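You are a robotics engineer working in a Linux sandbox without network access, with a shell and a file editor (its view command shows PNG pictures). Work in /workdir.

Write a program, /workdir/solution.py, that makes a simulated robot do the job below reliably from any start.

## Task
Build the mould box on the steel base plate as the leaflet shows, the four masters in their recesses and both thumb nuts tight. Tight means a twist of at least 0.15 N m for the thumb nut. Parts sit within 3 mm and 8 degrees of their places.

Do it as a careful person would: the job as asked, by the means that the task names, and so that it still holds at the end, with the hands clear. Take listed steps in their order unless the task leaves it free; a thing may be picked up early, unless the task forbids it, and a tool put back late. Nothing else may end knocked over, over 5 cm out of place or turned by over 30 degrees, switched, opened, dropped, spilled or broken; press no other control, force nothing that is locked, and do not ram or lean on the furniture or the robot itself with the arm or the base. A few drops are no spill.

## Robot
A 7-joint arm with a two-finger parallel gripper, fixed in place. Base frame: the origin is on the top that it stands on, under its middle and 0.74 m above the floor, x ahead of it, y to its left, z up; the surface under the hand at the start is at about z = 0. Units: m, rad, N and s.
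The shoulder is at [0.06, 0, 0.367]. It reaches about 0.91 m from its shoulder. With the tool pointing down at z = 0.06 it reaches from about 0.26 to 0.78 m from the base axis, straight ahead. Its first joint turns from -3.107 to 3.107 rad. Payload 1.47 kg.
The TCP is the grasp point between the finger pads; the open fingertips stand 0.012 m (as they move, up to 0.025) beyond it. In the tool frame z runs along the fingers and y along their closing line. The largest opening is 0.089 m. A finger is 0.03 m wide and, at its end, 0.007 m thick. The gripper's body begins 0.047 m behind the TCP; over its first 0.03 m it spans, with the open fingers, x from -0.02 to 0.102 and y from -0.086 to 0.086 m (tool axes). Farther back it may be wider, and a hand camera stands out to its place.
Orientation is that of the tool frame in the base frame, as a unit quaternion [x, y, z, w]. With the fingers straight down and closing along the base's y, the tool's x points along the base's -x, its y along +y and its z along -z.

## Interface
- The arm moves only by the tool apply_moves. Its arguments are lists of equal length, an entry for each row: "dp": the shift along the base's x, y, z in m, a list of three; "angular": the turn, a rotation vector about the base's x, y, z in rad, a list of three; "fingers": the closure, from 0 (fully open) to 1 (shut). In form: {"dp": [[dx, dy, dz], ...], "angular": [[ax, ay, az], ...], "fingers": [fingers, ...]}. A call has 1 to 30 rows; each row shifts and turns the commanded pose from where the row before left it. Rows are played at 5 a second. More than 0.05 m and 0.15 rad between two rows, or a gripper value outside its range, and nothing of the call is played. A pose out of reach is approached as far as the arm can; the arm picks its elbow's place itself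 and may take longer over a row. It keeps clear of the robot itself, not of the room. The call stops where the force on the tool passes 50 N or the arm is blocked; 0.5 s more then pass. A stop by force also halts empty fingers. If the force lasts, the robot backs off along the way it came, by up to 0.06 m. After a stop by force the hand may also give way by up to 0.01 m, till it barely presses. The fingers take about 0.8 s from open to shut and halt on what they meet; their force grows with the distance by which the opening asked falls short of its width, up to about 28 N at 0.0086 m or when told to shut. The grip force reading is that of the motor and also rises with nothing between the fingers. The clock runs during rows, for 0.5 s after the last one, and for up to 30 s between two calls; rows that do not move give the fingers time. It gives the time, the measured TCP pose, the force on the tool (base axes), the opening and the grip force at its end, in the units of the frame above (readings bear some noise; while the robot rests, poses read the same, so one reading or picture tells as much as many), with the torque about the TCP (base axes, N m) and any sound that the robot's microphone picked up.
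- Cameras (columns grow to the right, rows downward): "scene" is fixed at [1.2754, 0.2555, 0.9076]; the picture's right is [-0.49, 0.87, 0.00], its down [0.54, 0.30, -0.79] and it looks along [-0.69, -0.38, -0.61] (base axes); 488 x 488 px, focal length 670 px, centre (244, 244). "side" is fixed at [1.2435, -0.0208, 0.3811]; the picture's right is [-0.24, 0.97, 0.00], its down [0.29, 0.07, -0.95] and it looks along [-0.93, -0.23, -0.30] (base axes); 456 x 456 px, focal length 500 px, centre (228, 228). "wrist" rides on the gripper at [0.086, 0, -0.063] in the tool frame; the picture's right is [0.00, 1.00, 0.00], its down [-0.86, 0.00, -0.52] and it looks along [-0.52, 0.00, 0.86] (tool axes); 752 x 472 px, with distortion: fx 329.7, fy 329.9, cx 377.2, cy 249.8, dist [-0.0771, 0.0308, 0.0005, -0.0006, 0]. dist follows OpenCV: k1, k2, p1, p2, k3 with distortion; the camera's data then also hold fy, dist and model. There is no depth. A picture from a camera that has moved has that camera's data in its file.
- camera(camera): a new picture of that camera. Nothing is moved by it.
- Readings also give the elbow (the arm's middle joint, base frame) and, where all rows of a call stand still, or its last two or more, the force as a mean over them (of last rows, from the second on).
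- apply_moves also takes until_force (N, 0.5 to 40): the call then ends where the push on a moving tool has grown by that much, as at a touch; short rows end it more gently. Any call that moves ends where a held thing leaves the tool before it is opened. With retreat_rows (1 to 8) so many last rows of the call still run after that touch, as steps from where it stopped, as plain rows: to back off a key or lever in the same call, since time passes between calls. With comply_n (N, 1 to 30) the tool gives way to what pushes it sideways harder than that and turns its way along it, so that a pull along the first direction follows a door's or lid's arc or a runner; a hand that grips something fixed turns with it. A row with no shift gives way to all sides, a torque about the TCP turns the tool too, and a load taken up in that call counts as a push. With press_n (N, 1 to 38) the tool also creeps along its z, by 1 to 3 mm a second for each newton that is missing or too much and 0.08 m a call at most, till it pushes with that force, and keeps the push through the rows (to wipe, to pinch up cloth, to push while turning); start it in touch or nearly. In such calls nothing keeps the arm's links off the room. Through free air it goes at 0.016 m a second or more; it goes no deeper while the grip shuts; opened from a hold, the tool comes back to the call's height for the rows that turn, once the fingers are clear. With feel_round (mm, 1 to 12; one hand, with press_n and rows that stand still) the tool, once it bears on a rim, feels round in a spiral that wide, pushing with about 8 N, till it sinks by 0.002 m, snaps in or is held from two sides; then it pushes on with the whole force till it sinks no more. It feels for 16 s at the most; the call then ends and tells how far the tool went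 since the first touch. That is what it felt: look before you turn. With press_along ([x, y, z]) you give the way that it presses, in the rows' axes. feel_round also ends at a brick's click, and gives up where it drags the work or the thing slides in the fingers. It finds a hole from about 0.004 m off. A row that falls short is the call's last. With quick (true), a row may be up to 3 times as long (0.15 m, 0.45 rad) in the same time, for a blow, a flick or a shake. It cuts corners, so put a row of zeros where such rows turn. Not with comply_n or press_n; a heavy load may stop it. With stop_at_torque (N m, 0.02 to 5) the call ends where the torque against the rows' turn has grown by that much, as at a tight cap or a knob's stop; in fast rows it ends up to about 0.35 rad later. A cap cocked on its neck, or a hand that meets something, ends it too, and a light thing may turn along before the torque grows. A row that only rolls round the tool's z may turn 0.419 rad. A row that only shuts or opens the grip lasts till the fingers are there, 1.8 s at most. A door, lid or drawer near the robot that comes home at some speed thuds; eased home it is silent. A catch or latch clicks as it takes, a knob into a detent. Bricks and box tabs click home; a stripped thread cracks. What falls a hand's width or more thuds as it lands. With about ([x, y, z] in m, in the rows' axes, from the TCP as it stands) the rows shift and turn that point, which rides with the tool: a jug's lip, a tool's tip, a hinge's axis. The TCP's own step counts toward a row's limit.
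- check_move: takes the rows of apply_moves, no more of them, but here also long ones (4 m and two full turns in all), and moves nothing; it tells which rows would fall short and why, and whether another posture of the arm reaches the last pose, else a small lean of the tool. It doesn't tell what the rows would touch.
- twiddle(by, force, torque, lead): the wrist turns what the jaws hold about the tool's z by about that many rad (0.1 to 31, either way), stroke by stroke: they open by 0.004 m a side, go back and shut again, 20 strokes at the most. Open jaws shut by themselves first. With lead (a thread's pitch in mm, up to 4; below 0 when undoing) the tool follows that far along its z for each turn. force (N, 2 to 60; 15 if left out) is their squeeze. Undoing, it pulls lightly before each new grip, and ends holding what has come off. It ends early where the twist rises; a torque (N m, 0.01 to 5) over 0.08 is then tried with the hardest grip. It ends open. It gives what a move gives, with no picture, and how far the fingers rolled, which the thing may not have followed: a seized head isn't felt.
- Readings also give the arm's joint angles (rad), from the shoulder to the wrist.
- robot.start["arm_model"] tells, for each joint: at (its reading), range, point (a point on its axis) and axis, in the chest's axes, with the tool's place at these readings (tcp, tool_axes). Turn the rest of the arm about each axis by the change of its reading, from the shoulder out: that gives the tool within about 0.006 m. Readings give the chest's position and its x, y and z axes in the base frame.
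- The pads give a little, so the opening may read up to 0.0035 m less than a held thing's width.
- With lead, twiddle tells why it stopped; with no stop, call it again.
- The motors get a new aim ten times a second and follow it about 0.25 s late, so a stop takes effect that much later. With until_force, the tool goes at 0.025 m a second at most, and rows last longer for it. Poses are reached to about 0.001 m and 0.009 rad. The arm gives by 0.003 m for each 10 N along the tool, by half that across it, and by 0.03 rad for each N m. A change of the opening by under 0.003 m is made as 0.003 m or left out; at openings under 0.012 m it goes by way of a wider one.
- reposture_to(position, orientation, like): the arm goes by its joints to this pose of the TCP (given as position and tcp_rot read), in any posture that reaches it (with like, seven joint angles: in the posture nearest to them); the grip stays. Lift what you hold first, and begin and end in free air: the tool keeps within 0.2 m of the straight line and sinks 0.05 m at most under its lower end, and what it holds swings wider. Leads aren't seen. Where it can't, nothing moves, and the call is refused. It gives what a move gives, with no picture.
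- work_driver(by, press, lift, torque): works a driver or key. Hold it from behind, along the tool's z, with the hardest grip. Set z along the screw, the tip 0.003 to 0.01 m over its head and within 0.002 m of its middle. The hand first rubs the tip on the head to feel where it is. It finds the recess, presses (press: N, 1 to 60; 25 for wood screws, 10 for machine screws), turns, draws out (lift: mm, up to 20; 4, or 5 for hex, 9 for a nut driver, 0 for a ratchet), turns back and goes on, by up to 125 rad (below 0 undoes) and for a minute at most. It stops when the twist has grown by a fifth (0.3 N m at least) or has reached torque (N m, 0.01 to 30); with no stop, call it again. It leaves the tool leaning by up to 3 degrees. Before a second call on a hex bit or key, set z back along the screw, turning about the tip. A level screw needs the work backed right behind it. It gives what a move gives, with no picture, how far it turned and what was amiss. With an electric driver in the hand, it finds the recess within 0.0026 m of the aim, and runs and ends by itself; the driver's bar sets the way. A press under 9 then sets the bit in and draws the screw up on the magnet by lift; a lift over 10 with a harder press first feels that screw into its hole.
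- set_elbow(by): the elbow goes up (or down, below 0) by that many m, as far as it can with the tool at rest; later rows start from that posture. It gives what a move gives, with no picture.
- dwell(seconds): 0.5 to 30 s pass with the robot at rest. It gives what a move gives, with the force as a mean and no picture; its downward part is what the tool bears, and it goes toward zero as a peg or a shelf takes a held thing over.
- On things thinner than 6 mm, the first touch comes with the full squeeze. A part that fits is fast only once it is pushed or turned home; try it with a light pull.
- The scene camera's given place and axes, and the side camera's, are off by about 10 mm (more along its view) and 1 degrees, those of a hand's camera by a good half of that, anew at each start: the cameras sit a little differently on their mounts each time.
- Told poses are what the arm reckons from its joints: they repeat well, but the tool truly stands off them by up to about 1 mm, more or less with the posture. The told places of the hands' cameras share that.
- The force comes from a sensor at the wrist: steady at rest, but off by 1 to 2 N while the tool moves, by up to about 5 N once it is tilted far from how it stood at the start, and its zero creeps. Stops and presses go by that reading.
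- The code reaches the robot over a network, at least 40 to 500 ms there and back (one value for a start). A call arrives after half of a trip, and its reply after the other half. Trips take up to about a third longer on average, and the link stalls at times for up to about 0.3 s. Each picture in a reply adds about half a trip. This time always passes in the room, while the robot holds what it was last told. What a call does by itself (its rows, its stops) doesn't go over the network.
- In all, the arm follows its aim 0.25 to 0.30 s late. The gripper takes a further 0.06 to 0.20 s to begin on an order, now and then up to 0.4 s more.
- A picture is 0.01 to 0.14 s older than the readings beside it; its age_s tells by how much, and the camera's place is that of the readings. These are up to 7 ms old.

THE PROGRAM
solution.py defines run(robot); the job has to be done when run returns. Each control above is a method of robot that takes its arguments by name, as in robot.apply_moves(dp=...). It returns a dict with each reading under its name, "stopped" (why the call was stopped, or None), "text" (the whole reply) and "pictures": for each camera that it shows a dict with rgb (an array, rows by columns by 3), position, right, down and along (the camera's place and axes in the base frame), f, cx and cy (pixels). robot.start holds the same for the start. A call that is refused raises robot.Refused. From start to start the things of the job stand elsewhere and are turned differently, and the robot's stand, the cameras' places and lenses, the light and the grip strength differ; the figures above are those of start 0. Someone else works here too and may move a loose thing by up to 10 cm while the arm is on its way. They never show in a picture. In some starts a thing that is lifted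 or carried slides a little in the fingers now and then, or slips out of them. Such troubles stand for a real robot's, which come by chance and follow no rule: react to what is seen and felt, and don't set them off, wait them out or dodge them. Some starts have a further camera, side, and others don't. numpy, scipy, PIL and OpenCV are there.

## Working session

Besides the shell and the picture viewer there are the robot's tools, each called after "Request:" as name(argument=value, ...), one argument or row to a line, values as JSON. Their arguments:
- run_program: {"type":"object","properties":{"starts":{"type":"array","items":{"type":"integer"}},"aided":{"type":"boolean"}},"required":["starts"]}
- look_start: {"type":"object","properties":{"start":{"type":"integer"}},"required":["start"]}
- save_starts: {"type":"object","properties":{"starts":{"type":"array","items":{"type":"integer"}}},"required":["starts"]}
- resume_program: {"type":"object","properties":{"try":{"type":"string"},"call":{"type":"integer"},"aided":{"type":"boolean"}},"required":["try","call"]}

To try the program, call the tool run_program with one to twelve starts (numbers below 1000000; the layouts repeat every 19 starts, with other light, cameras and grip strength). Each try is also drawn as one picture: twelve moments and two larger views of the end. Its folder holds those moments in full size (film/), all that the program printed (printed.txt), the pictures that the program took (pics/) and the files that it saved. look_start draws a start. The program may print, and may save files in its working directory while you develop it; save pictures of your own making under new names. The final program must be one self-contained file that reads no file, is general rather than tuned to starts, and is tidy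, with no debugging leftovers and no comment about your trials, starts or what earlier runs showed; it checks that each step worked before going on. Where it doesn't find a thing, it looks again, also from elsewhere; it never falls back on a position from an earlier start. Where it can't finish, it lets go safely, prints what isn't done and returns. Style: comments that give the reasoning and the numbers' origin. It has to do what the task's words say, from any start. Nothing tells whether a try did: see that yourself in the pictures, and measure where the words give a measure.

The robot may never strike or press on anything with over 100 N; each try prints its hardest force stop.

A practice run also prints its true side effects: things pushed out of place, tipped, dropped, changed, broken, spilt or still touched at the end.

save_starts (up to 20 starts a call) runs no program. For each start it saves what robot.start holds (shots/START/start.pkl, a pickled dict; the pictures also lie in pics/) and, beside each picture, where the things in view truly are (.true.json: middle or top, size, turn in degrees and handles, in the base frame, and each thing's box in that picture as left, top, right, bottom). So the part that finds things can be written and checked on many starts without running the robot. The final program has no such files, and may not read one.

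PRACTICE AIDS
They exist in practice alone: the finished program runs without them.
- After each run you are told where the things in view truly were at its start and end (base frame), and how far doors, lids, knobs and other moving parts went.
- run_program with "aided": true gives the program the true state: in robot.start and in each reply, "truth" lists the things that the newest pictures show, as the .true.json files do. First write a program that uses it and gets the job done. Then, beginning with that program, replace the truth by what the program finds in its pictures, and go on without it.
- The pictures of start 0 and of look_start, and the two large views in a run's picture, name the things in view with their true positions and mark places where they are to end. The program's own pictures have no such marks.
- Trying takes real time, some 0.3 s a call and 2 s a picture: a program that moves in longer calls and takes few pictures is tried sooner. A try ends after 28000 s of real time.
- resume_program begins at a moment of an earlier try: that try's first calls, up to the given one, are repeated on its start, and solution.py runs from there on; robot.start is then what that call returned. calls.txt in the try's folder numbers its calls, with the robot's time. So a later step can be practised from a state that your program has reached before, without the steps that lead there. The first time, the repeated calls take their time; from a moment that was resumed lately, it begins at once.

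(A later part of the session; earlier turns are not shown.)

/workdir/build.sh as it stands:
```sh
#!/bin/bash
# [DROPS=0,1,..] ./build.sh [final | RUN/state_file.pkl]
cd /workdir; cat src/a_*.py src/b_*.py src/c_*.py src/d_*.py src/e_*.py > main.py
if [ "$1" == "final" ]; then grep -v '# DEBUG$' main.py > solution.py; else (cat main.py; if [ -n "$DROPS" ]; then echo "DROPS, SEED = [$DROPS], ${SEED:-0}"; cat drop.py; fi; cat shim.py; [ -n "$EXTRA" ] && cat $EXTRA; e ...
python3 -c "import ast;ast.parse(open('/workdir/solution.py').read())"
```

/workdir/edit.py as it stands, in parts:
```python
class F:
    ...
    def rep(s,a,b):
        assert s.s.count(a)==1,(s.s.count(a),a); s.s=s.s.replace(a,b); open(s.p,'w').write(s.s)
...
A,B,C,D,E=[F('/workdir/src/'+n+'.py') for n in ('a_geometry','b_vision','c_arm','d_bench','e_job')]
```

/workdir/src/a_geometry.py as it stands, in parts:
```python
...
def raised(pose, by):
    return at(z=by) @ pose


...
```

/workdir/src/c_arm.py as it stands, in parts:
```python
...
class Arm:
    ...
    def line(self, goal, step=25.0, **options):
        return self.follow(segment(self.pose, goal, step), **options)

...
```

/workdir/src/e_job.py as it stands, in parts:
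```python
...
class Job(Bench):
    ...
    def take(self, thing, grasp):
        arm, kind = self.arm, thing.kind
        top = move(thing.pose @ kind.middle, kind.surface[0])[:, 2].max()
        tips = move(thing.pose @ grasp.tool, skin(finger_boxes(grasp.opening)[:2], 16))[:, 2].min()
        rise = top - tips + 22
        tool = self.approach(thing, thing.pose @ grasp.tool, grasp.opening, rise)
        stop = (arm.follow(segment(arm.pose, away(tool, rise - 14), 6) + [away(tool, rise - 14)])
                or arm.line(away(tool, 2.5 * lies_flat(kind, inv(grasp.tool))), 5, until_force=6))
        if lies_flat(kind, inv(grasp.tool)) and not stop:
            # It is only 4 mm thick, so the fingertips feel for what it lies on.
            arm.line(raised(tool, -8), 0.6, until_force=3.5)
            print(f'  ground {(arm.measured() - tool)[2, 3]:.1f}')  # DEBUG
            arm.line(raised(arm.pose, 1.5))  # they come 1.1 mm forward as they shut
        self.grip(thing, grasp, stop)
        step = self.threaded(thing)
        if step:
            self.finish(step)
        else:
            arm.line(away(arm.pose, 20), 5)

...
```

```bash
cd /workdir; cat shim.py; cat drop.py; cat sm.sh lg.sh; ls runs | tail -30; ls runs/024_start41 runs/024_start43 runs/024_start44 runs/024_start45 runs/024_start46
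```

```text
# ---- development recorder
_run = run
def run(robot):
    import pickle, time, os
    log = []
    def strip(r):
        r = dict(r)
        if r.get('pictures'): r['pictures'] = {c: {k: v for k, v in p.items() if k != 'rgb'} for c, p in r['pictures'].items()}
        return r
    class Rec:
        Refused = robot.Refused
        start = robot.start
        def __getattr__(s, name):
            def call(**kw):
                try: r = getattr(robot, name)(**kw)
                except robot.Refused as e:
                    log.append((name, kw, str(e))); raise
                log.append((name, kw, strip(r))); return r
            return call
    kinds = {k.name: k for k in [*STOCK, PLATE]}
    class P(pickle.Pickler):
        def persistent_id(s, o):
            if isinstance(o, Rec): return ('robot',)
            if isinstance(o, Thing) and o in STEPS: return ('step', STEPS.index(o))
            if isinstance(o, Kind): return ('kind', o.name)
            if isinstance(o, Prism): return ('prism', o.half, o.height)
            if isinstance(o, type) and o.__name__ in ('Job', 'Arm', 'Thing', 'Grasp', 'View'): return ('class', o.__name__)
    rec = Rec()
    class U(pickle.Unpickler):
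        def persistent_load(s, p):
            return rec if p[0] == 'robot' else STEPS[p[1]] if p[0] == 'step' else kinds[p[1]] if p[0] == 'kind' else globals()[p[1]] if p[0] == 'class' else Prism(box(*p[1]), p[1], p[2])
    step, base = Job.advance, 0
    def save(self):
        with open(f'state_{len(self.built):02d}_call{base + len(log):04d}.pkl', 'wb') as f: P(f).dump(self.__dict__)
    rec.save, rec.log = save, log
    def saving(self, *a, **k):
        save(self)
        return step(self, *a, **k)
    Job.advance = saving
    if RESUME:
        mine = [f for f in RESUME.split(',') if f.split('/')[0].split('_start')[1] == os.getcwd().split('_start')[-1].split('/')[0]] or RESUME.split(',')
        base = int(mine[0].split('call')[-1][:-4])
        def init(self, robot):
            self.__dict__.update(U(open('/workdir/runs/' + mine[0], 'rb')).load())
            self.__dict__.setdefault('rack', next((t.pose for t in self.things(RACK)), None))
            if not isinstance(self.stale, list): self.stale = [] if self.stale is None else [at(*self.stale)]
        Job.__init__ = init
    t = time.time()
    import sys
    out, sys.stdout = sys.stdout, open('debug.txt', 'w', buffering=1)
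    try: _run(rec)
    finally:
        sys.stdout = out
        print(''.join([x[:110].rstrip() + '\n' for x in open('debug.txt') if x.startswith(('Trying', 'SKIP', 'the ', 'Not', 'The '))][:8]), end='')
        pickle.dump((strip(robot.start), log), open('log.pkl', 'wb')); print('real', round(time.time() - t), 'cpu', round(time.process_time()))


# ---- practice: let parts go on their way, to try the recovery
import os as _os
_start = int(_os.getcwd().split('start')[-1].split('/')[0] or 0) if 'start' in _os.getcwd() else 0
_rng = np.random.default_rng(SEED + _start)
_groups = {0: range(0, 4), 1: range(4, 8), 2: range(8, 12), 3: [12], 4: [13, 14]}
_when = {int(_rng.choice(_groups[g])): (_rng.uniform(0, 1), _rng.uniform(0, 1)) for g in DROPS}
_travel, _follow = Job.travel, Arm.follow
def _going(self, goal):
    n, arm = len(self.built), self.arm
    if not (self.load and n in _when and apart(goal, self.plate) < 130): return _travel(self, goal)
    a, b = _when.pop(n)
    left = b * (110 if a < 0.7 else apart(goal, arm.pose))
    def follow(poses, **options):
        for k, pose in enumerate(poses):
            if apart(pose, goal) <= left and k:
                poses = poses[max(0, k - 26):k + 3] if not k > 26 or not _follow(arm, poses[:k - 26]) else []
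                chain = [arm.pose, *poses]; pairs = list(zip(chain, chain[1:])); k = min(k, 26)
                arm.holding = False
                wide = 1 - (self.grasp.width + 12) / FULL_OPENING
                arm.call('apply_moves', chain[-1], fingers=[1.0 if i < k - 1 else wide for i in range(len(pairs))],
                         dp=[((q[:3, 3] - p[:3, 3]) / 1000).tolist() for p, q in pairs], angular=[rotvec(q @ inv(p)).tolist() for p, q in pairs])
                arm.closure = wide
                print(f'DROP {self.load.kind.name} at {move(inv(self.plate), arm.pose[:3, 3]).round()} t {arm.reading["time_s"]:.0f}')
                raise Slip(f'dropped {self.load.kind.name}')
        return _follow(arm, poses, **options)
    arm.follow = follow
    try: _travel(self, goal)
    finally: del arm.follow
Job.travel = _going
#!/bin/bash
# sm.sh BATCH : one line per event
for d in /workdir/runs/$1_start*; do echo "== $(basename $d): $(grep -h '^DROP\|^Trying\|^Not\|^The\|awkward\|drag \|scoop\|put down' $d/debug.txt | grep -v 'again: dropped' | sed 's/^Trying again: the //; s/^ *//; s/ F \[.*//; s/put down at.*/down/; s/ of [0-9]*$//; s/The mould.*/OK/; s/  */ /g; s/Still to.*//; s/\. /./g' | uniq -c | sed 's/^ *1 //; s/^ *//' | tr '\n' '|' | cut -c1-${2:-700})"; done
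#!/bin/bash
# lg.sh RUN [pattern] [n]
grep -v "^ plate\|sits\|calib\|mount" runs/$1/debug.txt | sed -n "/${2:-DROP}/,\$p" | sed 's/ stop None//; s/ F \[.*//; s/\] plate.*/]/' | cut -c1-120 | uniq | head -${3:-60}
017_start22
017_start23
017_start24
018_start25
018_start26
018_start27
018_start28
018_start29
018_start30
019_start26
019_start29
019_start31
019_start32
019_start33
019_start34
020_start34
021_start32
022_start35
022_start36
022_start37
022_start38
023_start35
024_start39
024_start40
024_start41
024_start42
024_start43
024_start44
024_start45
024_start46
runs/024_start41:
calls.txt
debug.txt
film
film.png
log.pkl
pics
printed.txt
solution.py
state_00_call0063.pkl
state_00_call0075.pkl
state_01_call0111.pkl
state_02_call0128.pkl
state_03_call0148.pkl
state_04_call0184.pkl
state_05_call0206.pkl
state_06_call0227.pkl
state_07_call0248.pkl
state_07_call0260.pkl
state_07_call0308.pkl
state_08_call0359.pkl
state_08_call0385.pkl
state_09_call0440.pkl
state_10_call0477.pkl
state_10_call0504.pkl
state_11_call0541.pkl
state_12_call0593.pkl
state_12_call0605.pkl

runs/024_start43:
calls.txt
debug.txt
film
film.png
log.pkl
pics
printed.txt
solution.py
state_00_call0060.pkl
state_01_call0080.pkl
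state_01_call0098.pkl
state_02_call0133.pkl
state_02_call0145.pkl
state_02_call0206.pkl
state_02_call0224.pkl
state_03_call0256.pkl
state_04_call0291.pkl
state_04_call0304.pkl
state_05_call0337.pkl
state_06_call0358.pkl
state_07_call0379.pkl
state_08_call0415.pkl
state_09_call0452.pkl
state_10_call0489.pkl
state_11_call0523.pkl
state_11_call0549.pkl
state_11_call0629.pkl
state_11_call0709.pkl
state_11_call0786.pkl
state_11_call0863.pkl
state_11_call0940.pkl
state_11_call1017.pkl
state_11_call1094.pkl
state_11_call1171.pkl
state_11_call1248.pkl
state_11_call1325.pkl
state_11_call1402.pkl
state_11_call1479.pkl
state_11_call1556.pkl

runs/024_start44:
calls.txt
debug.txt
film
film.png
log.pkl
pics
printed.txt
solution.py
state_00_call0060.pkl
state_01_call0082.pkl
state_02_call0102.pkl
state_03_call0122.pkl
state_03_call0130.pkl
state_04_call0178.pkl
state_05_call0199.pkl
state_06_call0217.pkl
state_06_call0230.pkl
state_07_call0278.pkl
state_07_call0289.pkl
state_07_call0337.pkl
state_08_call0388.pkl
state_09_call0425.pkl
state_09_call0452.pkl
state_09_call0523.pkl
state_09_call0564.pkl
state_10_call0613.pkl
state_10_call0643.pkl
state_10_call0673.pkl
state_10_call0703.pkl
state_10_call0733.pkl
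state_10_call0763.pkl
state_10_call0793.pkl
state_10_call0823.pkl
state_10_call0853.pkl
state_10_call0883.pkl
state_10_call0913.pkl
state_10_call0943.pkl
state_10_call0973.pkl
state_10_call1003.pkl
state_10_call1033.pkl

runs/024_start45:
calls.txt
debug.txt
film
film.png
log.pkl
pics
printed.txt
solution.py
state_00_call0061.pkl
state_01_call0082.pkl
state_01_call0096.pkl
state_02_call0131.pkl
state_02_call0143.pkl
state_02_call0176.pkl
state_03_call0211.pkl
state_04_call0246.pkl
state_05_call0267.pkl
state_06_call0288.pkl
state_07_call0309.pkl
state_07_call0328.pkl
state_07_call0355.pkl
state_08_call0406.pkl
state_09_call0443.pkl
state_10_call0480.pkl
state_11_call0517.pkl
state_11_call0544.pkl
state_11_call0624.pkl
state_12_call0723.pkl
state_12_call0735.pkl
state_12_call0771.pkl
state_12_call0812.pkl
state_12_call0848.pkl
state_12_call0866.pkl

runs/024_start46:
calls.txt
debug.txt
film
film.png
log.pkl
pics
printed.txt
solution.py
state_00_call0060.pkl
state_00_call0072.pkl
state_01_call0107.pkl
state_02_call0128.pkl
state_03_call0148.pkl
state_03_call0154.pkl
state_04_call0205.pkl
state_05_call0226.pkl
state_06_call0247.pkl
state_06_call0260.pkl
state_07_call0296.pkl
state_08_call0397.pkl
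state_08_call0518.pkl
state_08_call0654.pkl
state_08_call0790.pkl
state_08_call0926.pkl
state_08_call1062.pkl
state_08_call1198.pkl
state_08_call1334.pkl
state_08_call1470.pkl
state_08_call1606.pkl
state_08_call1742.pkl
state_08_call1878.pkl
state_08_call2014.pkl
state_08_call2150.pkl
state_08_call2286.pkl
```

```bash
cd /workdir; cp -r src src_v5; ./build.sh
```

```text
(no output)
```

Request:
run_program(
  starts=[40,47,48,49,50,51,52,53],
  aided=false,
)

```text
start 40: the program ran to its end; ended at 1362 s after 572 calls; force stops 0; side effects: none; picture: runs/025_start40/film.png
truly, at the start (base frame, m): ring master middle [0.459, -0.175, 0.006], turned -178.0 degrees; hexagon master middle [0.368, -0.119, 0.006], turned -67.0 degrees; teardrop master middle [0.302, -0.013, 0.006], turned -142.0 degrees; heart master middle [0.471, -0.128, 0.006], turned -61.0 degrees; corner post middle [0.256, 0.011, 0.022], turned 108.0 degrees; corner post middle [0.286, -0.152, 0.022], turned -37.0 degrees; corner post middle [0.304, -0.394, 0.022], turned 135.0 degrees; corner post middle [0.375, -0.386, 0.022], turned -47.0 degrees; long wall middle [0.166, -0.382, 0.024], turned -178.0 degrees; long wall middle [0.167, -0.412, 0.024], turned -178.0 degrees; short wall middle [0.164, -0.322, 0.024], turned -178.0 degrees; short wall middle [0.165, -0.352, 0.024], turned -178.0 degrees; clamp frame middle [0.578, -0.303, 0.004], turned 82.0 degrees; thumb nut middle [0.468, -0.051, 0.008], turned 165.0 degrees; thumb nut middle [0.204, -0.211, 0.008], turned 42.0 degrees; moulding base plate middle [0.374, -0.275, 0.033], turned 180.0 degrees
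truly, at the end (base frame, m): ring master middle [0.397, -0.291, 0.019], turned 152.0 degrees; hexagon master middle [0.351, -0.292, 0.019], turned -120.0 degrees; teardrop master middle [0.397, -0.257, 0.019], turned -90.0 degrees; heart master middle [0.351, -0.257, 0.019], turned -180.0 degrees; corner post middle [0.317, -0.231, 0.03], turned 90.0 degrees; corner post middle [0.431, -0.317, 0.03], turned -90.0 degrees; corner post middle [0.431, -0.231, 0.03], turned 0.0 degrees; corner post middle [0.317, -0.317, 0.03], turned -179.0 degrees; long wall middle [0.374, -0.232, 0.034], turned 180.0 degrees; long wall middle [0.374, -0.317, 0.034], turned -180.0 degrees; short wall middle [0.317, -0.275, 0.034], turned 90.0 degrees; short wall middle [0.431, -0.275, 0.034], turned 90.0 degrees; clamp frame middle [0.374, -0.274, 0.056], turned 180.0 degrees; thumb nut middle [0.457, -0.275, 0.067], turned -41.0 degrees; thumb nut middle [0.291, -0.274, 0.067], turned -74.0 degrees; moulding base plate middle [0.374, -0.274, 0.033], turned 180.0 degrees
Trying again: the hexagon master is not where it was seen.
The mould box is built, and both thumb nuts are tight.
real 1906 cpu 94

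start 47: the program ran to its end; ended at 1450 s after 523 calls; force stops 0; side effects: none; picture: runs/025_start47/film.png
truly, at the start (base frame, m): ring master middle [0.551, -0.357, 0.006], turned -96.0 degrees; hexagon master middle [0.416, -0.027, 0.006], turned 2.0 degrees; teardrop master middle [0.371, -0.127, 0.006], turned -140.0 degrees; heart master middle [0.336, 0.058, 0.006], turned 34.0 degrees; corner post middle [0.46, -0.325, 0.022], turned -175.0 degrees; corner post middle [0.339, -0.346, 0.022], turned 14.0 degrees; corner post middle [0.328, 0.001, 0.022], turned -116.0 degrees; corner post middle [0.391, -0.353, 0.022], turned -112.0 degrees; long wall middle [0.266, -0.258, 0.024], turned 160.0 degrees; long wall middle [0.256, -0.286, 0.024], turned 160.0 degrees; short wall middle [0.287, -0.202, 0.024], turned 160.0 degrees; short wall middle [0.276, -0.23, 0.024], turned 160.0 degrees; clamp frame middle [0.651, -0.191, 0.004], turned -93.0 degrees; thumb nut middle [0.631, -0.003, 0.008], turned -150.0 degrees; thumb nut middle [0.684, 0.013, 0.008], turned 94.0 degrees; moulding base plate middle [0.474, -0.225, 0.033], turned 180.0 degrees
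truly, at the end (base frame, m): ring master middle [0.498, -0.241, 0.019], turned 115.0 degrees; hexagon master middle [0.451, -0.241, 0.019], turned -60.0 degrees; teardrop master middle [0.497, -0.207, 0.019], turned -90.0 degrees; heart master middle [0.451, -0.207, 0.019], turned -179.0 degrees; corner post middle [0.418, -0.267, 0.03], turned 180.0 degrees; corner post middle [0.532, -0.181, 0.03], turned 0.0 degrees; corner post middle [0.532, -0.267, 0.03], turned -89.0 degrees; corner post middle [0.418, -0.181, 0.03], turned 90.0 degrees; long wall middle [0.475, -0.181, 0.034], turned -180.0 degrees; long wall middle [0.475, -0.267, 0.034], turned -180.0 degrees; short wall middle [0.418, -0.225, 0.034], turned 90.0 degrees; short wall middle [0.532, -0.224, 0.034], turned 90.0 degrees; clamp frame middle [0.474, -0.224, 0.056], turned 0.0 degrees; thumb nut middle [0.557, -0.224, 0.067], turned 168.0 degrees; thumb nut middle [0.391, -0.225, 0.067], turned 13.0 degrees; moulding base plate middle [0.474, -0.224, 0.033], turned -180.0 degrees
Trying again: the thumb nut is not where it was seen.
The mould box is built, and both thumb nuts are tight.
real 2094 cpu 69

start 48: the program ran to its end; ended at 1244 s after 535 calls; force stops 0; side effects: none; picture: runs/025_start48/film.png
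truly, at the start (base frame, m): ring master middle [0.539, -0.427, 0.006], turned 14.0 degrees; hexagon master middle [0.272, -0.112, 0.006], turned -31.0 degrees; teardrop master middle [0.566, -0.106, 0.006], turned 10.0 degrees; heart master middle [0.364, -0.114, 0.006], turned 110.0 degrees; corner post middle [0.406, -0.459, 0.022], turned -36.0 degrees; corner post middle [0.237, -0.425, 0.022], turned -4.0 degrees; corner post middle [0.331, -0.427, 0.022], turned 124.0 degrees; corner post middle [0.407, -0.195, 0.022], turned -101.0 degrees; long wall middle [0.255, -0.341, 0.024], turned 176.0 degrees; long wall middle [0.253, -0.371, 0.024], turned 176.0 degrees; short wall middle [0.259, -0.281, 0.024], turned 176.0 degrees; short wall middle [0.257, -0.311, 0.024], turned 176.0 degrees; clamp frame middle [0.658, -0.321, 0.004], turned -81.0 degrees; thumb nut middle [0.49, -0.133, 0.008], turned -177.0 degrees; thumb nut middle [0.653, -0.101, 0.008], turned 65.0 degrees; moulding base plate middle [0.474, -0.325, 0.033], turned 180.0 degrees
truly, at the end (base frame, m): ring master middle [0.498, -0.342, 0.019], turned -76.0 degrees; hexagon master middle [0.45, -0.342, 0.019], turned -60.0 degrees; teardrop master middle [0.498, -0.308, 0.019], turned -90.0 degrees; heart master middle [0.451, -0.308, 0.019], turned -179.0 degrees; corner post middle [0.417, -0.282, 0.03], turned 90.0 degrees; corner post middle [0.531, -0.368, 0.03], turned -90.0 degrees; corner post middle [0.531, -0.282, 0.03], turned 0.0 degrees; corner post middle [0.417, -0.368, 0.03], turned 180.0 degrees; long wall middle [0.475, -0.282, 0.034], turned -180.0 degrees; long wall middle [0.475, -0.369, 0.034], turned 180.0 degrees; short wall middle [0.418, -0.326, 0.034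], turned 90.0 degrees; short wall middle [0.531, -0.326, 0.034], turned 89.0 degrees; clamp frame middle [0.475, -0.325, 0.056], turned -180.0 degrees; thumb nut middle [0.557, -0.325, 0.067], turned -19.0 degrees; thumb nut middle [0.391, -0.325, 0.067], turned -140.0 degrees; moulding base plate middle [0.474, -0.325, 0.033], turned -180.0 degrees
Trying again: the part slipped out of the fingers.
The mould box is built, and both thumb nuts are tight.
real 1883 cpu 94

start 49: the program ran to its end; ended at 1193 s after 543 calls; force stops 0; side effects: none; picture: runs/025_start49/film.png
truly, at the start (base frame, m): ring master middle [0.418, 0.021, 0.006], turned 17.0 degrees; hexagon master middle [0.639, -0.072, 0.006], turned 45.0 degrees; teardrop master middle [0.555, -0.34, 0.006], turned 113.0 degrees; heart master middle [0.316, -0.332, 0.006], turned 139.0 degrees; corner post middle [0.386, -0.306, 0.022], turned 56.0 degrees; corner post middle [0.461, -0.09, 0.022], turned 162.0 degrees; corner post middle [0.451, -0.027, 0.022], turned 96.0 degrees; corner post middle [0.475, -0.322, 0.022], turned -142.0 degrees; long wall middle [0.33, -0.175, 0.024], turned -152.0 degrees; long wall middle [0.344, -0.202, 0.024], turned -152.0 degrees; short wall middle [0.301, -0.122, 0.024], turned -152.0 degrees; short wall middle [0.316, -0.149, 0.024], turned -152.0 degrees; clamp frame middle [0.724, -0.245, 0.004], turned -96.0 degrees; thumb nut middle [0.692, 0.024, 0.008], turned 92.0 degrees; thumb nut middle [0.837, -0.052, 0.008], turned 60.0 degrees; wall rack middle [0.323, -0.162, 0.008], turned -152.0 degrees
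truly, at the end (base frame, m): ring master middle [0.547, -0.243, 0.019], turned -42.0 degrees; hexagon master middle [0.5, -0.243, 0.019], turned 0.0 degrees; teardrop master middle [0.547, -0.208, 0.019], turned -90.0 degrees; heart master middle [0.5, -0.208, 0.019], turned -179.0 degrees; corner post middle [0.581, -0.268, 0.03], turned -90.0 degrees; corner post middle [0.467, -0.269, 0.03], turned -180.0 degrees; corner post middle [0.581, -0.182, 0.03], turned 0.0 degrees; corner post middle [0.466, -0.183, 0.03], turned 91.0 degrees; long wall middle [0.524, -0.182, 0.034], turned -180.0 degrees; long wall middle [0.524, -0.269, 0.034], turned -179.0 degrees; short wall middle [0.466, -0.227, 0.034], turned 91.0 degrees; short wall middle [0.581, -0.226, 0.034], turned 90.0 degrees; clamp frame middle [0.524, -0.226, 0.056], turned 0.0 degrees; thumb nut middle [0.606, -0.225, 0.067], turned -138.0 degrees; thumb nut middle [0.44, -0.226, 0.067], turned 61.0 degrees; moulding base plate middle [0.523, -0.225, 0.033], turned -180.0 degrees
The mould box is built, and both thumb nuts are tight.
real 1762 cpu 75

start 50: the program ran to its end; ended at 1270 s after 503 calls; force stops 0; side effects: none; picture: runs/025_start50/film.png
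truly, at the start (base frame, m): ring master middle [0.532, -0.086, 0.006], turned -33.0 degrees; hexagon master middle [0.563, -0.451, 0.006], turned 92.0 degrees; teardrop master middle [0.474, -0.143, 0.006], turned -74.0 degrees; heart master middle [0.414, -0.075, 0.006], turned -139.0 degrees; corner post middle [0.339, -0.425, 0.022], turned -46.0 degrees; corner post middle [0.436, -0.206, 0.022], turned 101.0 degrees; corner post middle [0.451, -0.434, 0.022], turned -86.0 degrees; corner post middle [0.316, -0.362, 0.022], turned -56.0 degrees; long wall middle [0.256, -0.285, 0.024], turned -176.0 degrees; long wall middle [0.258, -0.315, 0.024], turned -176.0 degrees; short wall middle [0.251, -0.225, 0.024], turned -176.0 degrees; short wall middle [0.253, -0.255, 0.024], turned -176.0 degrees; clamp frame middle [0.704, -0.333, 0.004], turned -94.0 degrees; thumb nut middle [0.676, -0.141, 0.008], turned 89.0 degrees; thumb nut middle [0.521, -0.23, 0.008], turned -15.0 degrees
truly, at the end (base frame, m): ring master middle [0.496, -0.343, 0.019], turned -123.0 degrees; hexagon master middle [0.449, -0.343, 0.019], turned -60.0 degrees; teardrop master middle [0.497, -0.309, 0.019], turned -90.0 degrees; heart master middle [0.45, -0.309, 0.019], turned 180.0 degrees; corner post middle [0.416, -0.283, 0.03], turned 90.0 degrees; corner post middle [0.53, -0.283, 0.03], turned 1.0 degrees; corner post middle [0.416, -0.369, 0.03], turned 180.0 degrees; corner post middle [0.53, -0.369, 0.03], turned -90.0 degrees; long wall middle [0.473, -0.37, 0.034], turned 180.0 degrees; long wall middle [0.474, -0.283, 0.034], turned 180.0 degrees; short wall middle [0.416, -0.327, 0.034], turned 90.0 degrees; short wall middle [0.53, -0.327, 0.034], turned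 90.0 degrees; clamp frame middle [0.473, -0.326, 0.056], turned 0.0 degrees; thumb nut middle [0.556, -0.326, 0.067], turned -171.0 degrees; thumb nut middle [0.39, -0.325, 0.067], turned 29.0 degrees; moulding base plate middle [0.473, -0.326, 0.033], turned 180.0 degrees
The mould box is built, and both thumb nuts are tight.
real 1956 cpu 68

start 51: the program ran to its end; ended at 1219 s after 516 calls; force stops 0; side effects: none; picture: runs/025_start51/film.png
truly, at the start (base frame, m): ring master middle [0.756, -0.101, 0.006], turned 3.0 degrees; hexagon master middle [0.567, -0.142, 0.006], turned -20.0 degrees; teardrop master middle [0.392, -0.127, 0.006], turned 40.0 degrees; heart master middle [0.296, -0.285, 0.006], turned -164.0 degrees; corner post middle [0.214, -0.396, 0.022], turned -95.0 degrees; corner post middle [0.279, -0.116, 0.022], turned -10.0 degrees; corner post middle [0.243, -0.337, 0.022], turned 13.0 degrees; corner post middle [0.321, -0.38, 0.022], turned -143.0 degrees; long wall middle [0.209, -0.25, 0.024], turned 180.0 degrees; long wall middle [0.209, -0.28, 0.024], turned 180.0 degrees; short wall middle [0.209, -0.19, 0.024], turned 180.0 degrees; short wall middle [0.209, -0.22, 0.024], turned 180.0 degrees; clamp frame middle [0.62, -0.314, 0.004], turned 82.0 degrees; thumb nut middle [0.481, -0.104, 0.008], turned -168.0 degrees; thumb nut middle [0.541, -0.079, 0.008], turned 127.0 degrees; hair slide middle [0.056, -0.385, 0.006], turned -176.0 degrees
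truly, at the end (base frame, m): ring master middle [0.447, -0.291, 0.019], turned -87.0 degrees; hexagon master middle [0.4, -0.292, 0.019], turned -60.0 degrees; teardrop master middle [0.448, -0.258, 0.019], turned -90.0 degrees; heart master middle [0.4, -0.257, 0.019], turned 180.0 degrees; corner post middle [0.481, -0.317, 0.03], turned -90.0 degrees; corner post middle [0.367, -0.231, 0.03], turned 90.0 degrees; corner post middle [0.367, -0.317, 0.03], turned 180.0 degrees; corner post middle [0.481, -0.231, 0.03], turned 0.0 degrees; long wall middle [0.424, -0.231, 0.034], turned 180.0 degrees; long wall middle [0.424, -0.317, 0.034], turned 180.0 degrees; short wall middle [0.367, -0.274, 0.034], turned 90.0 degrees; short wall middle [0.481, -0.274, 0.034], turned 90.0 degrees; clamp frame middle [0.424, -0.275, 0.056], turned 0.0 degrees; thumb nut middle [0.341, -0.275, 0.067], turned -11.0 degrees; thumb nut middle [0.507, -0.275, 0.067], turned -76.0 degrees; moulding base plate middle [0.424, -0.275, 0.033], turned 180.0 degrees
Trying again: the fingers did not get the clamp frame.
The mould box is built, and both thumb nuts are tight.
real 1787 cpu 72

start 52: the program ran to its end; ended at 1308 s after 594 calls; force stops 0; side effects: none; picture: runs/025_start52/film.png
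truly, at the start (base frame, m): ring master middle [0.758, -0.173, 0.006], turned 15.0 degrees; hexagon master middle [0.592, -0.131, 0.006], turned -63.0 degrees; teardrop master middle [0.652, -0.07, 0.006], turned -140.0 degrees; heart master middle [0.292, -0.112, 0.006], turned -147.0 degrees; corner post middle [0.278, -0.053, 0.022], turned -133.0 degrees; corner post middle [0.48, -0.431, 0.022], turned 171.0 degrees; corner post middle [0.313, -0.442, 0.022], turned -72.0 degrees; corner post middle [0.493, -0.173, 0.022], turned 134.0 degrees; long wall middle [0.272, -0.353, 0.024], turned -169.0 degrees; long wall middle [0.278, -0.382, 0.024], turned -169.0 degrees; short wall middle [0.26, -0.294, 0.024], turned -169.0 degrees; short wall middle [0.266, -0.324, 0.024], turned -169.0 degrees; clamp frame middle [0.661, -0.331, 0.004], turned -85.0 degrees; thumb nut middle [0.344, -0.232, 0.008], turned 109.0 degrees; thumb nut middle [0.773, -0.116, 0.008], turned -20.0 degrees; moulding base plate middle [0.474, -0.325, 0.033], turned 180.0 degrees
truly, at the end (base frame, m): ring master middle [0.497, -0.341, 0.019], turned -96.0 degrees; hexagon master middle [0.451, -0.341, 0.019], turned -120.0 degrees; teardrop master middle [0.497, -0.308, 0.019], turned -90.0 degrees; heart master middle [0.451, -0.308, 0.019], turned 180.0 degrees; corner post middle [0.417, -0.281, 0.03], turned 90.0 degrees; corner post middle [0.417, -0.368, 0.03], turned 180.0 degrees; corner post middle [0.531, -0.368, 0.03], turned -90.0 degrees; corner post middle [0.531, -0.282, 0.03], turned -1.0 degrees; long wall middle [0.474, -0.281, 0.034], turned 180.0 degrees; long wall middle [0.474, -0.367, 0.034], turned 180.0 degrees; short wall middle [0.417, -0.325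, 0.034], turned 90.0 degrees; short wall middle [0.531, -0.325, 0.034], turned 90.0 degrees; clamp frame middle [0.474, -0.325, 0.056], turned 0.0 degrees; thumb nut middle [0.557, -0.325, 0.067], turned -96.0 degrees; thumb nut middle [0.391, -0.325, 0.067], turned 172.0 degrees; moulding base plate middle [0.474, -0.325, 0.033], turned 180.0 degrees
The mould box is built, and both thumb nuts are tight.
real 1917 cpu 99

start 53: the program ran to its end; ended at 1284 s after 539 calls; force stops 0; side effects: none; picture: runs/025_start53/film.png
truly, at the start (base frame, m): ring master middle [0.672, -0.055, 0.006], turned 8.0 degrees; hexagon master middle [0.676, -0.178, 0.006], turned -93.0 degrees; teardrop master middle [0.669, -0.109, 0.006], turned -122.0 degrees; heart master middle [0.495, -0.148, 0.006], turned 37.0 degrees; corner post middle [0.385, -0.137, 0.022], turned 85.0 degrees; corner post middle [0.343, -0.156, 0.022], turned -11.0 degrees; corner post middle [0.192, -0.383, 0.022], turned 105.0 degrees; corner post middle [0.238, -0.406, 0.022], turned 39.0 degrees; long wall middle [0.257, -0.27, 0.024], turned -179.0 degrees; long wall middle [0.258, -0.3, 0.024], turned -179.0 degrees; short wall middle [0.256, -0.21, 0.024], turned -179.0 degrees; short wall middle [0.256, -0.24, 0.024], turned -179.0 degrees; clamp frame middle [0.704, -0.309, 0.004], turned -91.0 degrees; thumb nut middle [0.597, -0.409, 0.008], turned -129.0 degrees; thumb nut middle [0.782, -0.162, 0.008], turned -180.0 degrees; moulding base plate middle [0.474, -0.275, 0.033], turned 180.0 degrees
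truly, at the end (base frame, m): ring master middle [0.497, -0.292, 0.019], turned -113.0 degrees; hexagon master middle [0.45, -0.292, 0.019], turned -120.0 degrees; teardrop master middle [0.497, -0.258, 0.019], turned -91.0 degrees; heart master middle [0.45, -0.258, 0.019], turned -176.0 degrees; corner post middle [0.417, -0.318, 0.03], turned -180.0 degrees; corner post middle [0.531, -0.318, 0.03], turned -90.0 degrees; corner post middle [0.531, -0.232, 0.03], turned 0.0 degrees; corner post middle [0.417, -0.232, 0.03], turned 90.0 degrees; long wall middle [0.474, -0.232, 0.034], turned 180.0 degrees; long wall middle [0.474, -0.318, 0.034], turned 180.0 degrees; short wall middle [0.417, -0.275, 0.034], turned 90.0 degrees; short wall middle [0.531, -0.276, 0.034], turned 90.0 degrees; clamp frame middle [0.474, -0.275, 0.056], turned 0.0 degrees; thumb nut middle [0.557, -0.275, 0.067], turned -62.0 degrees; thumb nut middle [0.391, -0.275, 0.067], turned -21.0 degrees; moulding base plate middle [0.474, -0.275, 0.033], turned 180.0 degrees
The mould box is built, and both thumb nuts are tight.
real 1897 cpu 80
```

```bash
cd /workdir; grep -B8 -A14 "Trying" runs/025_start48/debug.txt | cut -c1-170; echo ------; grep -B6 -A12 "Trying" runs/025_start51/debug.txt | cut -c1-170; echo -----; grep -h "grip\|held" runs/025_start52/debug.txt | cut -c1-100 | head -50
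```

```text
  grip 20.0 of 20 stop None err [-0.1  0.4 -0.1] F [0.5, -0.4, 0.0]
  held 0.62 [-0.7 -0.   0.4] [ 0.  -0.  -0.3] plate 0.72 [-0.4  0.2 -0.2] 0.1
  lower short 0.2 err [0.4 0.1] F [0.2, 0.6, 0.2] T [-0.05, 0.07, 0.0]
 plate 0.77 [-0.2 -0.3  0.2] -0.2
  sits corner post 0.82 [0.5 0.1 0.4] [-0.2 -0.2 -0.3]
corner post: cost 2.63 t 381
  near: met 0.89 moved [ 0.1  0.3 -0. ] -0.3
  grip 20.0 of 20 stop None err [ 0.1  0.2 -0.4] F [0.6, 0.2, 0.1]
Trying again: the part slipped out of the fingers.
  corner post 1.68@332,-428,22/0 1.59@406,-459,22/0
  corner post 1.82@406,-459,22/0 1.75@406,-459,22/0
corner post: cost 2.69 t 423
  near: met 0.88 moved [-0.2  0.4 -0. ] -0.3
  grip 20.0 of 20 stop None err [ 0.4 -0.1  0.1] F [0.5, 0.1, 0.0]
  held 0.54 [-0.6  0.   2.9] [ 0.  -0.  -0.3] plate 0.64 [0.  0.1 0.2] -0.1
  lower short 6.4 err [ 0.8 -0. ] F [0.4, 0.0, -0.1] T [0.05, 0.09, 0.0]
  feel short -0.6 off [-0.6  0.8] t 2.9 F [0.0, 0.3, 1.0]
 plate 0.73 [-0.   0.3  0.4] -0.0
  sits corner post 0.83 [-0.4  0.2 -0.7] [-0.1 -0.1 -0.2]
corner post: cost 3.69 t 468
  near: met 0.93 moved [ 0.3 -0.3 -0. ] -0.6
  grip 20.0 of 20 stop None err [ 0.1 -0.1 -0.2] F [0.0, 0.2, -0.1]
  held 0.71 [-0.8  0.1  0.2] [-0.  -0.  -0.1] plate 0.86 [ 0.7 -0.1  0.3] -0.1
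------
  sits long wall 0.88 [ 0.4 -0.5  0.7] [0.1 0.5 0.1]
  sits short wall 0.82 [-0.7  0.5  0.7] [-0.   0.3 -0.1]
  sits long wall 0.81 [ 0.5 -0.8  0.7] [-0.3  0.4  0. ]
clamp frame: cost 2.17 t 791
  near: met 0.66 moved [ 0.1 -0.3 -0. ] 0.0
  grip 24.7 of 15 stop stopped in row 4: the force on the tool changed by as much as was asked; the commanded pose now lies on the row's line, as far along as the tool go
Trying again: the fingers did not get the clamp frame.
  clamp frame 1.74@620,-314,4/0 0.87@533,-279,4/0
clamp frame: cost 2.41 t 834
  near: met 0.71 moved [0.1 0.2 0. ] 0.0
  grip 14.8 of 15 stop None err [-0.8 -0.8 -0.3] F [0.3, -0.7, 1.3]
  held 0.58 [ 0.5 -0.2 -0.3] [ 0.  -0.1 -0.1] plate 0.72 [-0.4  0.5 -0.3] -0.2
  lower short -0.0 err [-0.  -1.2] F [0.8, -0.6, 0.4] T [0.15, 0.15, 0.01]
 plate 0.82 [-0.4  0.1  0.2] -0.0
  sits clamp frame 0.71 [ 0.3  0.5 -0.2] [-0.3 -0.2  0. ]
thumb nut: cost 1.79 t 870
  near: met 0.72 moved [ 0.6 -0.3  0. ] -0.0
  grip 24.7 of 24.5 stop None err [-0.1 -0.5  0.1] F [0.6, -0.6, -0.3]
  held 0.69 [ 0.9  0.5 -0.2] [ 0. -0. -0.] plate 0.80 [ 0.5 -0.3  0.2] -0.0
-----
  grip 23.5 of 23.4 stop None err [ 0.3 -0.  -0.1] F [-0.2, 0.2, 0.4]
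  held 0.75 [-0.4  0.1  0.1] [0. 0. 0.] plate 0.80 [-0.2  0.1  0.1] -0.0
  grip 20.9 of 21 stop None err [-0.4  0.2 -0.2] F [-0.1, -0.1, 0.4]
  held 0.68 [ 0.3 -0.1 -0. ] [-0.  -0.  -0.4] plate 0.73 [-0.4 -0.   0.1] -0.1
  grip 25.2 of 25 stop None err [ 0.1 -0.2 -0.2] F [-0.2, -0.1, 0.5]
  held 0.75 [-0.5  0.2  0.1] [-0.  0. -0.] plate 0.80 [-0.2  0.1  0. ] -0.0
  grip 24.7 of 25 stop None err [0.5 0.  1.2] F [-1.0, 0.1, 3.3]
  grip 24.7 of 25 stop None err [ 0.  -0.2  0.7] F [0.4, -0.1, 2.8]
  held 0.65 [-0.4  0.   0.2] [0. 0. 0.] plate 0.80 [-0.5  0.4 -0.2] 0.0
  grip 19.9 of 20 stop None err [0.2 0.3 0.1] F [-0.2, 0.1, 0.4]
  held 0.71 [-0.5  0.4  0.4] [ 0.  -0.  -0.6] plate 0.69 [-0.1  0.1  0.4] 0.1
  grip 19.9 of 20 stop None err [-0.2  0.4 -0.1] F [-0.3, -0.3, 0.3]
  held 0.77 [-0.6  0.3  0.3] [ 0.  -0.  -0.1] plate 0.71 [-0.6  0.   0. ] 0.0
  grip 19.9 of 20 stop None err [ 0.1 -0.2 -0.6] F [-0.3, -0.4, 0.6]
  held 0.67 [-1.2  0.4  0. ] [ 0.   0.  -0.7] plate 0.66 [-0.5  0.2 -0.1] 0.0
  grip 19.9 of 20 stop None err [-0.3 -0.  -0.5] F [-0.2, -0.1, 0.4]
  grip 19.9 of 20 stop None err [ 0.   0.7 -0.1] F [-0.1, -0.2, 0.6]
  held 0.79 [0.1 0.4 0.3] [ 0.  -0.  -0.7] plate 0.83 [-0.5 -0.  -0.2] -0.0
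  grip 4.1 of 4 stop None err [-0.  -0.1  0. ] F [-0.2, -0.3, 0.4]
  held 0.85 [-0.6  0.2  0. ] [-0.  0. -0.] plate 0.85 [-0.4 -0.1  0.2] -0.0
  grip 4.1 of 4 stop None err [-0.4  0.4 -0.1] F [0.2, -0.8, 0.2]
  held 0.83 [-0.7  0.2 -0.1] [-0. -0. -0.] plate 0.89 [-0.3  0.2  0. ] -0.0
  grip 4.1 of 4 stop None err [-0.1  0.4 -0.1] F [-0.1, -0.2, 0.3]
  held 0.79 [-0.6  0.4 -0. ] [-0.  -0.  -0.2] plate 0.90 [-0.5  0.3 -0.2] -0.1
  grip 4.1 of 4 stop None err [-0.1 -0.1 -0.1] F [-0.1, -0.2, 0.1]
  held 0.86 [-0.2  0.3  0.1] [-0.   0.  -0.1] plate 0.86 [-0.3 -0.  -0.3] 0.0
  grip 14.9 of 15 stop None err [-0.3 -0.1 -0.6] F [-0.5, 0.7, 3.3]
  held 0.75 [-0.8  0.1  0.1] [-0.   0.1  0. ] plate 0.81 [-0.3 -0.1  0.1] 0.1
  grip 24.5 of 24.5 stop None err [1.2 0.8 0.4] F [0.1, -0.4, 0.6]
  held 0.71 [-0.9  0.1 -0.2] [-0.  0. -0.] plate 0.84 [-0.2 -0.2  0.3] 0.1
  grip 24.7 of 24.5 stop None err [-0.5 -0.  -0.1] F [-0.1, 0.0, 0.7]
  grip 24.7 of 24.5 stop None err [ 0.1 -0.3 -0.3] F [-0.2, 0.0, 0.6]
  held 0.77 [-0.5  0.2 -0.2] [-0. -0. -0.] plate 0.81 [-0.1  0.   0.2] 0.2
```

View /workdir/runs/025_start48/film.png

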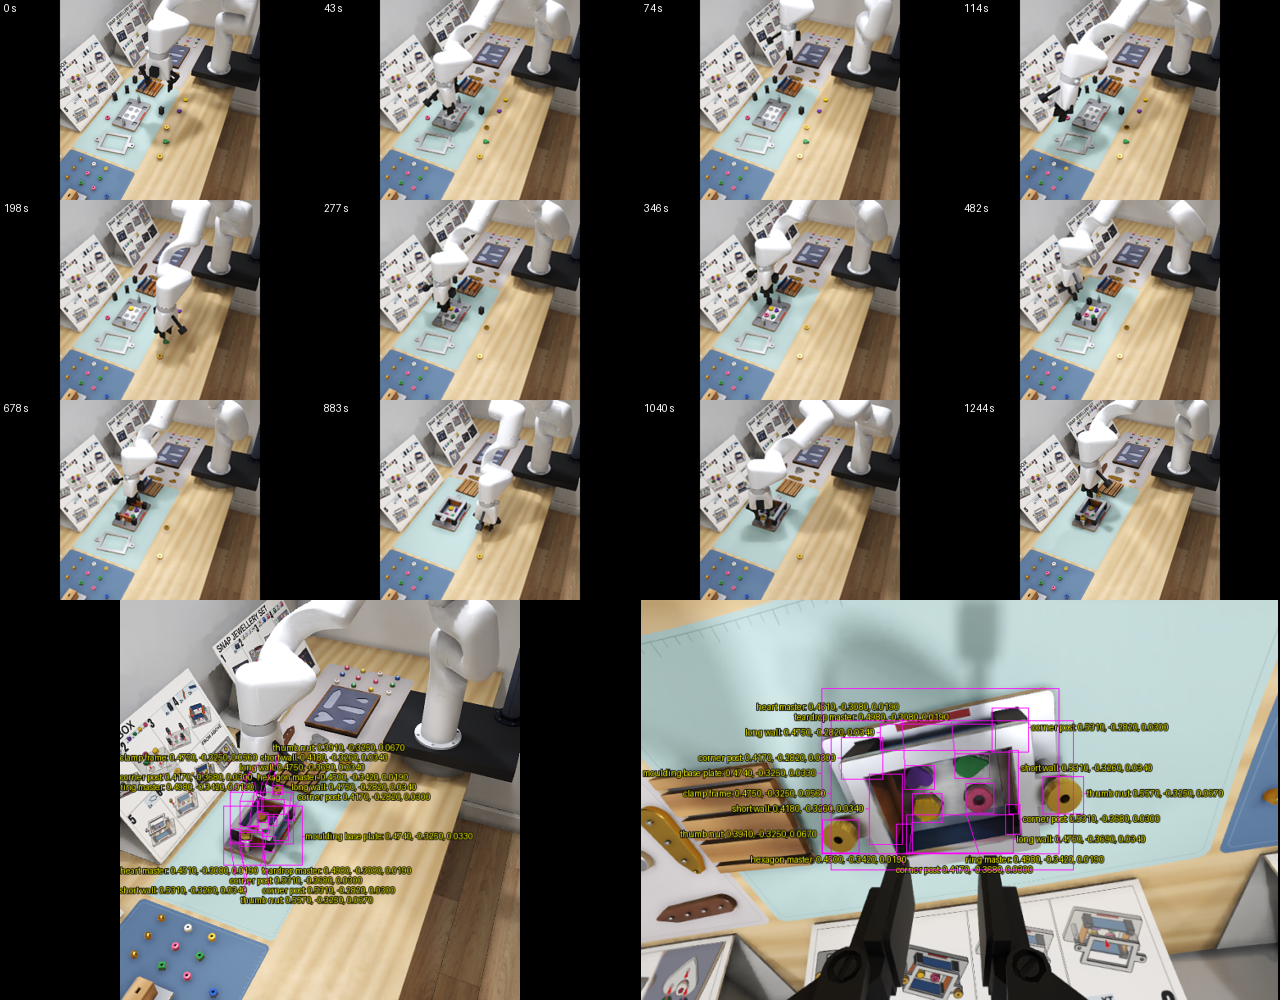

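```bash
cd /workdir; grep "grip 24.7 of 15" runs/025_start51/debug.txt | cut -c150-600; grep -h "of 15 stop" runs/02[2345]*/debug.txt | sed 's/stop stopped.*err/STOP err/' | cut -c1-100; for s in 41 43 44 45 46; do echo == $s; ./lg.sh 024_start$s DROP 400 | grep -n "DROP\|Trying" | cut -c1-100 | head -14; done
```

```text
 along as the tool got err [0. 0. 0.] F [0.8, -0.8, 0.0]
  grip 15.2 of 15 stop None err [-0.3  0.2 -0.2] F [-0.1, -0.8, 0.0]
  grip 14.8 of 15 stop None err [ 0.2  0.2 -0.2] F [-0.1, -0.8, -0.1]
  grip 14.9 of 15 stop None err [-0.6  0.3 -0.4] F [0.0, 0.3, -0.3]
  grip 14.9 of 15 stop None err [ 0.1 -0.1 -0.2] F [0.0, -0.5, -0.9]
  grip 14.7 of 15 stop None err [-0.3  0.1 -0.1] F [-0.1, 1.0, 1.8]
  grip 15.2 of 15 stop None err [-0.  -0.1 -0.5] F [0.2, 0.0, 0.6]
  grip 14.9 of 15 stop None err [-0.1  0.2 -0.3] F [-0.8, 0.0, 1.4]
  grip 14.8 of 15 stop None err [ 0.  -0.4  0.2] F [0.5, 0.3, -0.2]
  grip 14.8 of 15 stop None err [-0.1  0.1  0. ] F [0.2, -0.3, 0.4]
  grip 14.8 of 15 stop None err [ 0.4 -0.3 -0.3] F [0.5, 0.7, 0.3]
  grip 14.8 of 15 stop None err [-0.5  0.3  0.1] F [0.2, -0.1, -0.8]
  grip 14.9 of 15 stop None err [-0.  -0.2  0.4] F [0.1, 0.4, -0.2]
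  grip 15.1 of 15 stop None err [-0.3 -0.1 -0.4] F [-0.5, -0.5, -0.1]
  grip 24.7 of 15 STOP err [0. 0. 0.] F [0.8, -0.8, 0.0]
  grip 14.8 of 15 stop None err [-0.8 -0.8 -0.3] F [0.3, -0.7, 1.3]
  grip 14.9 of 15 stop None err [-0.3 -0.1 -0.6] F [-0.5, 0.7, 3.3]
  grip 14.8 of 15 stop None err [-0.2  0.4 -0.1] F [0.2, 0.2, 0.4]
== 41
1:DROP hexagon master at [ 33. -26.  83.] t 180
2:Trying again: dropped hexagon master.
47:DROP corner post at [ 57. -43. 101.] t 548
48:Trying again: dropped corner post.
72:Trying again: the part slipped out of the fingers.
103:Trying again: the part slipped out of the fingers.
121:DROP clamp frame at [-15.  49. 110.] t 1196
122:Trying again: dropped clamp frame.
== 43
1:DROP heart master at [28. -7. 83.] t 298
2:Trying again: dropped heart master.
17:Trying again: the heart master is not where it was seen.
33:DROP corner post at [ 57.  41. 116.] t 603
34:Trying again: dropped corner post.
87:DROP long wall at [  0.  43. 109.] t 1039
88:Trying again: dropped long wall.
== 44
1:DROP ring master at [-13. -22.  67.] t 267
2:Trying again: dropped ring master.
25:DROP corner post at [-51.  -7. 116.] t 446
26:Trying again: dropped corner post.
73:DROP short wall at [ 86.  -6. 129.] t 860
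74:Trying again: dropped short wall.
93:Trying again: the fingers did not get the short wall.
105:Trying again: the fingers did not get the short wall.
131:Trying again: the short wall cannot be reached.
143:Trying again: the short wall cannot be reached.
155:Trying again: the short wall cannot be reached.
167:Trying again: the short wall cannot be reached.
179:Trying again: the short wall cannot be reached.
191:Trying again: the short wall cannot be reached.
== 45
1:DROP heart master at [ 24. -19.  83.] t 287
2:Trying again: dropped heart master.
52:DROP corner post at [ 90.   7. 131.] t 676
53:Trying again: dropped corner post.
90:DROP long wall at [ 41.  43. 114.] t 1015
91:Trying again: dropped long wall.
129:DROP clamp frame at [-94. -15. 109.] t 1405
130:Trying again: dropped clamp frame.
138:Trying again: the clamp frame is not where it was seen.
147:Trying again: the fingers did not get the clamp frame.
154:Trying again: the clamp frame is not where it was seen.
160:Trying again: the clamp frame is not where it was seen.
== 46
1:DROP hexagon master at [-36. -41.  83.] t 156
2:Trying again: dropped hexagon master.
23:Trying again: the ring master is not where it was seen.
46:DROP corner post at [-38.  -0. 101.] t 454
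47:Trying again: dropped corner post.
109:Trying again: the short wall does not go into its place.
157:Trying again: the short wall does not go into its place.
206:Trying again: the short wall does not go into its place.
254:Trying again: the short wall does not go into its place.
302:Trying again: the short wall does not go into its place.
350:Trying again: the short wall does not go into its place.
399:Trying again: the short wall does not go into its place.
```

```bash
cd /workdir; cat > /tmp/e.py <<'EOF'
exec(open('edit.py').read())
E.rep("""            arm.line(raised(arm.pose, 1.5))  # they come 1.1 mm forward as they shut
""", """            arm.line(raised(arm.pose, 1.5))  # they come 1.1 mm forward as they shut
        elif stop and (arm.pose - tool)[2, 3] < 2:  # so far down, it is the bench that they have met
            stop = arm.line(raised(arm.pose, 1))
""")
EOF
python3 /tmp/e.py; cat edit.py; ./build.sh 024_start41/state_12_call0605.pkl,024_start43/state_11_call0549.pkl,024_start44/state_09_call0452.pkl,024_start45/state_12_call0735.pkl,024_start46/state_06_call0260.pkl
```

```text
class F:
    def __init__(s,p): s.p=p; s.s=open(p).read()
    def rep(s,a,b):
        assert s.s.count(a)==1,(s.s.count(a),a); s.s=s.s.replace(a,b); open(s.p,'w').write(s.s)
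    def between(s,a,b,new):
        i=s.s.index(a); j=s.s.index(b,i) if b else len(s.s); s.s=s.s[:i]+new+s.s[j:]; open(s.p,'w').write(s.s)
A,B,C,D,E=[F('/workdir/src/'+n+'.py') for n in ('a_geometry','b_vision','c_arm','d_bench','e_job')]
```

Request:
resume_program(
  try="024_start41",
  call=605,
  aided=true,
)

```text
start 41: the program ran to its end; ended at 1797 s after 169 calls; force stops 0; side effects: none; picture: runs/026_start41/film.png
truly, at the start (base frame, m): ring master middle [0.652, -0.205, 0.006], turned -44.0 degrees; hexagon master middle [0.439, -0.28, 0.006], turned 177.0 degrees; teardrop master middle [0.728, -0.172, 0.006], turned 129.0 degrees; heart master middle [0.578, -0.252, 0.006], turned 163.0 degrees; corner post middle [0.583, 0.059, 0.022], turned -167.0 degrees; corner post middle [0.518, -0.264, 0.022], turned -109.0 degrees; corner post middle [0.695, -0.096, 0.022], turned 105.0 degrees; corner post middle [0.634, -0.019, 0.022], turned -65.0 degrees; long wall middle [0.701, -0.276, 0.024], turned -45.0 degrees; long wall middle [0.722, -0.255, 0.024], turned -45.0 degrees; short wall middle [0.658, -0.319, 0.024], turned -45.0 degrees; short wall middle [0.68, -0.298, 0.024], turned -45.0 degrees; clamp frame middle [0.459, 0.054, 0.004], turned 47.0 degrees; thumb nut middle [0.234, 0.016, 0.008], turned -46.0 degrees; thumb nut middle [0.304, -0.012, 0.008], turned -93.0 degrees; moulding base plate middle [0.566, -0.107, 0.033], turned -45.0 degrees
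truly, at the end (base frame, m): ring master middle [0.56, -0.079, 0.019], turned 46.0 degrees; hexagon master middle [0.593, -0.111, 0.019], turned 134.0 degrees; teardrop master middle [0.536, -0.102, 0.019], turned 45.0 degrees; heart master middle [0.57, -0.136, 0.019], turned -45.0 degrees; corner post middle [0.575, -0.178, 0.03], turned -135.0 degrees; corner post middle [0.555, -0.037, 0.03], turned 45.0 degrees; corner post middle [0.494, -0.098, 0.03], turned 136.0 degrees; corner post middle [0.635, -0.117, 0.03], turned -45.0 degrees; long wall middle [0.534, -0.138, 0.034], turned -45.0 degrees; long wall middle [0.595, -0.077, 0.034], turned -45.0 degrees; short wall middle [0.605, -0.148, 0.034], turned 45.0 degrees; short wall middle [0.524, -0.067, 0.034], turned 45.0 degrees; clamp frame middle [0.565, -0.107, 0.056], turned 135.0 degrees; thumb nut middle [0.624, -0.166, 0.067], turned 130.0 degrees; thumb nut middle [0.506, -0.049, 0.067], turned -46.0 degrees; moulding base plate middle [0.565, -0.107, 0.033], turned -45.0 degrees
The mould box is built, and both thumb nuts are tight.
real 965 cpu 76
```

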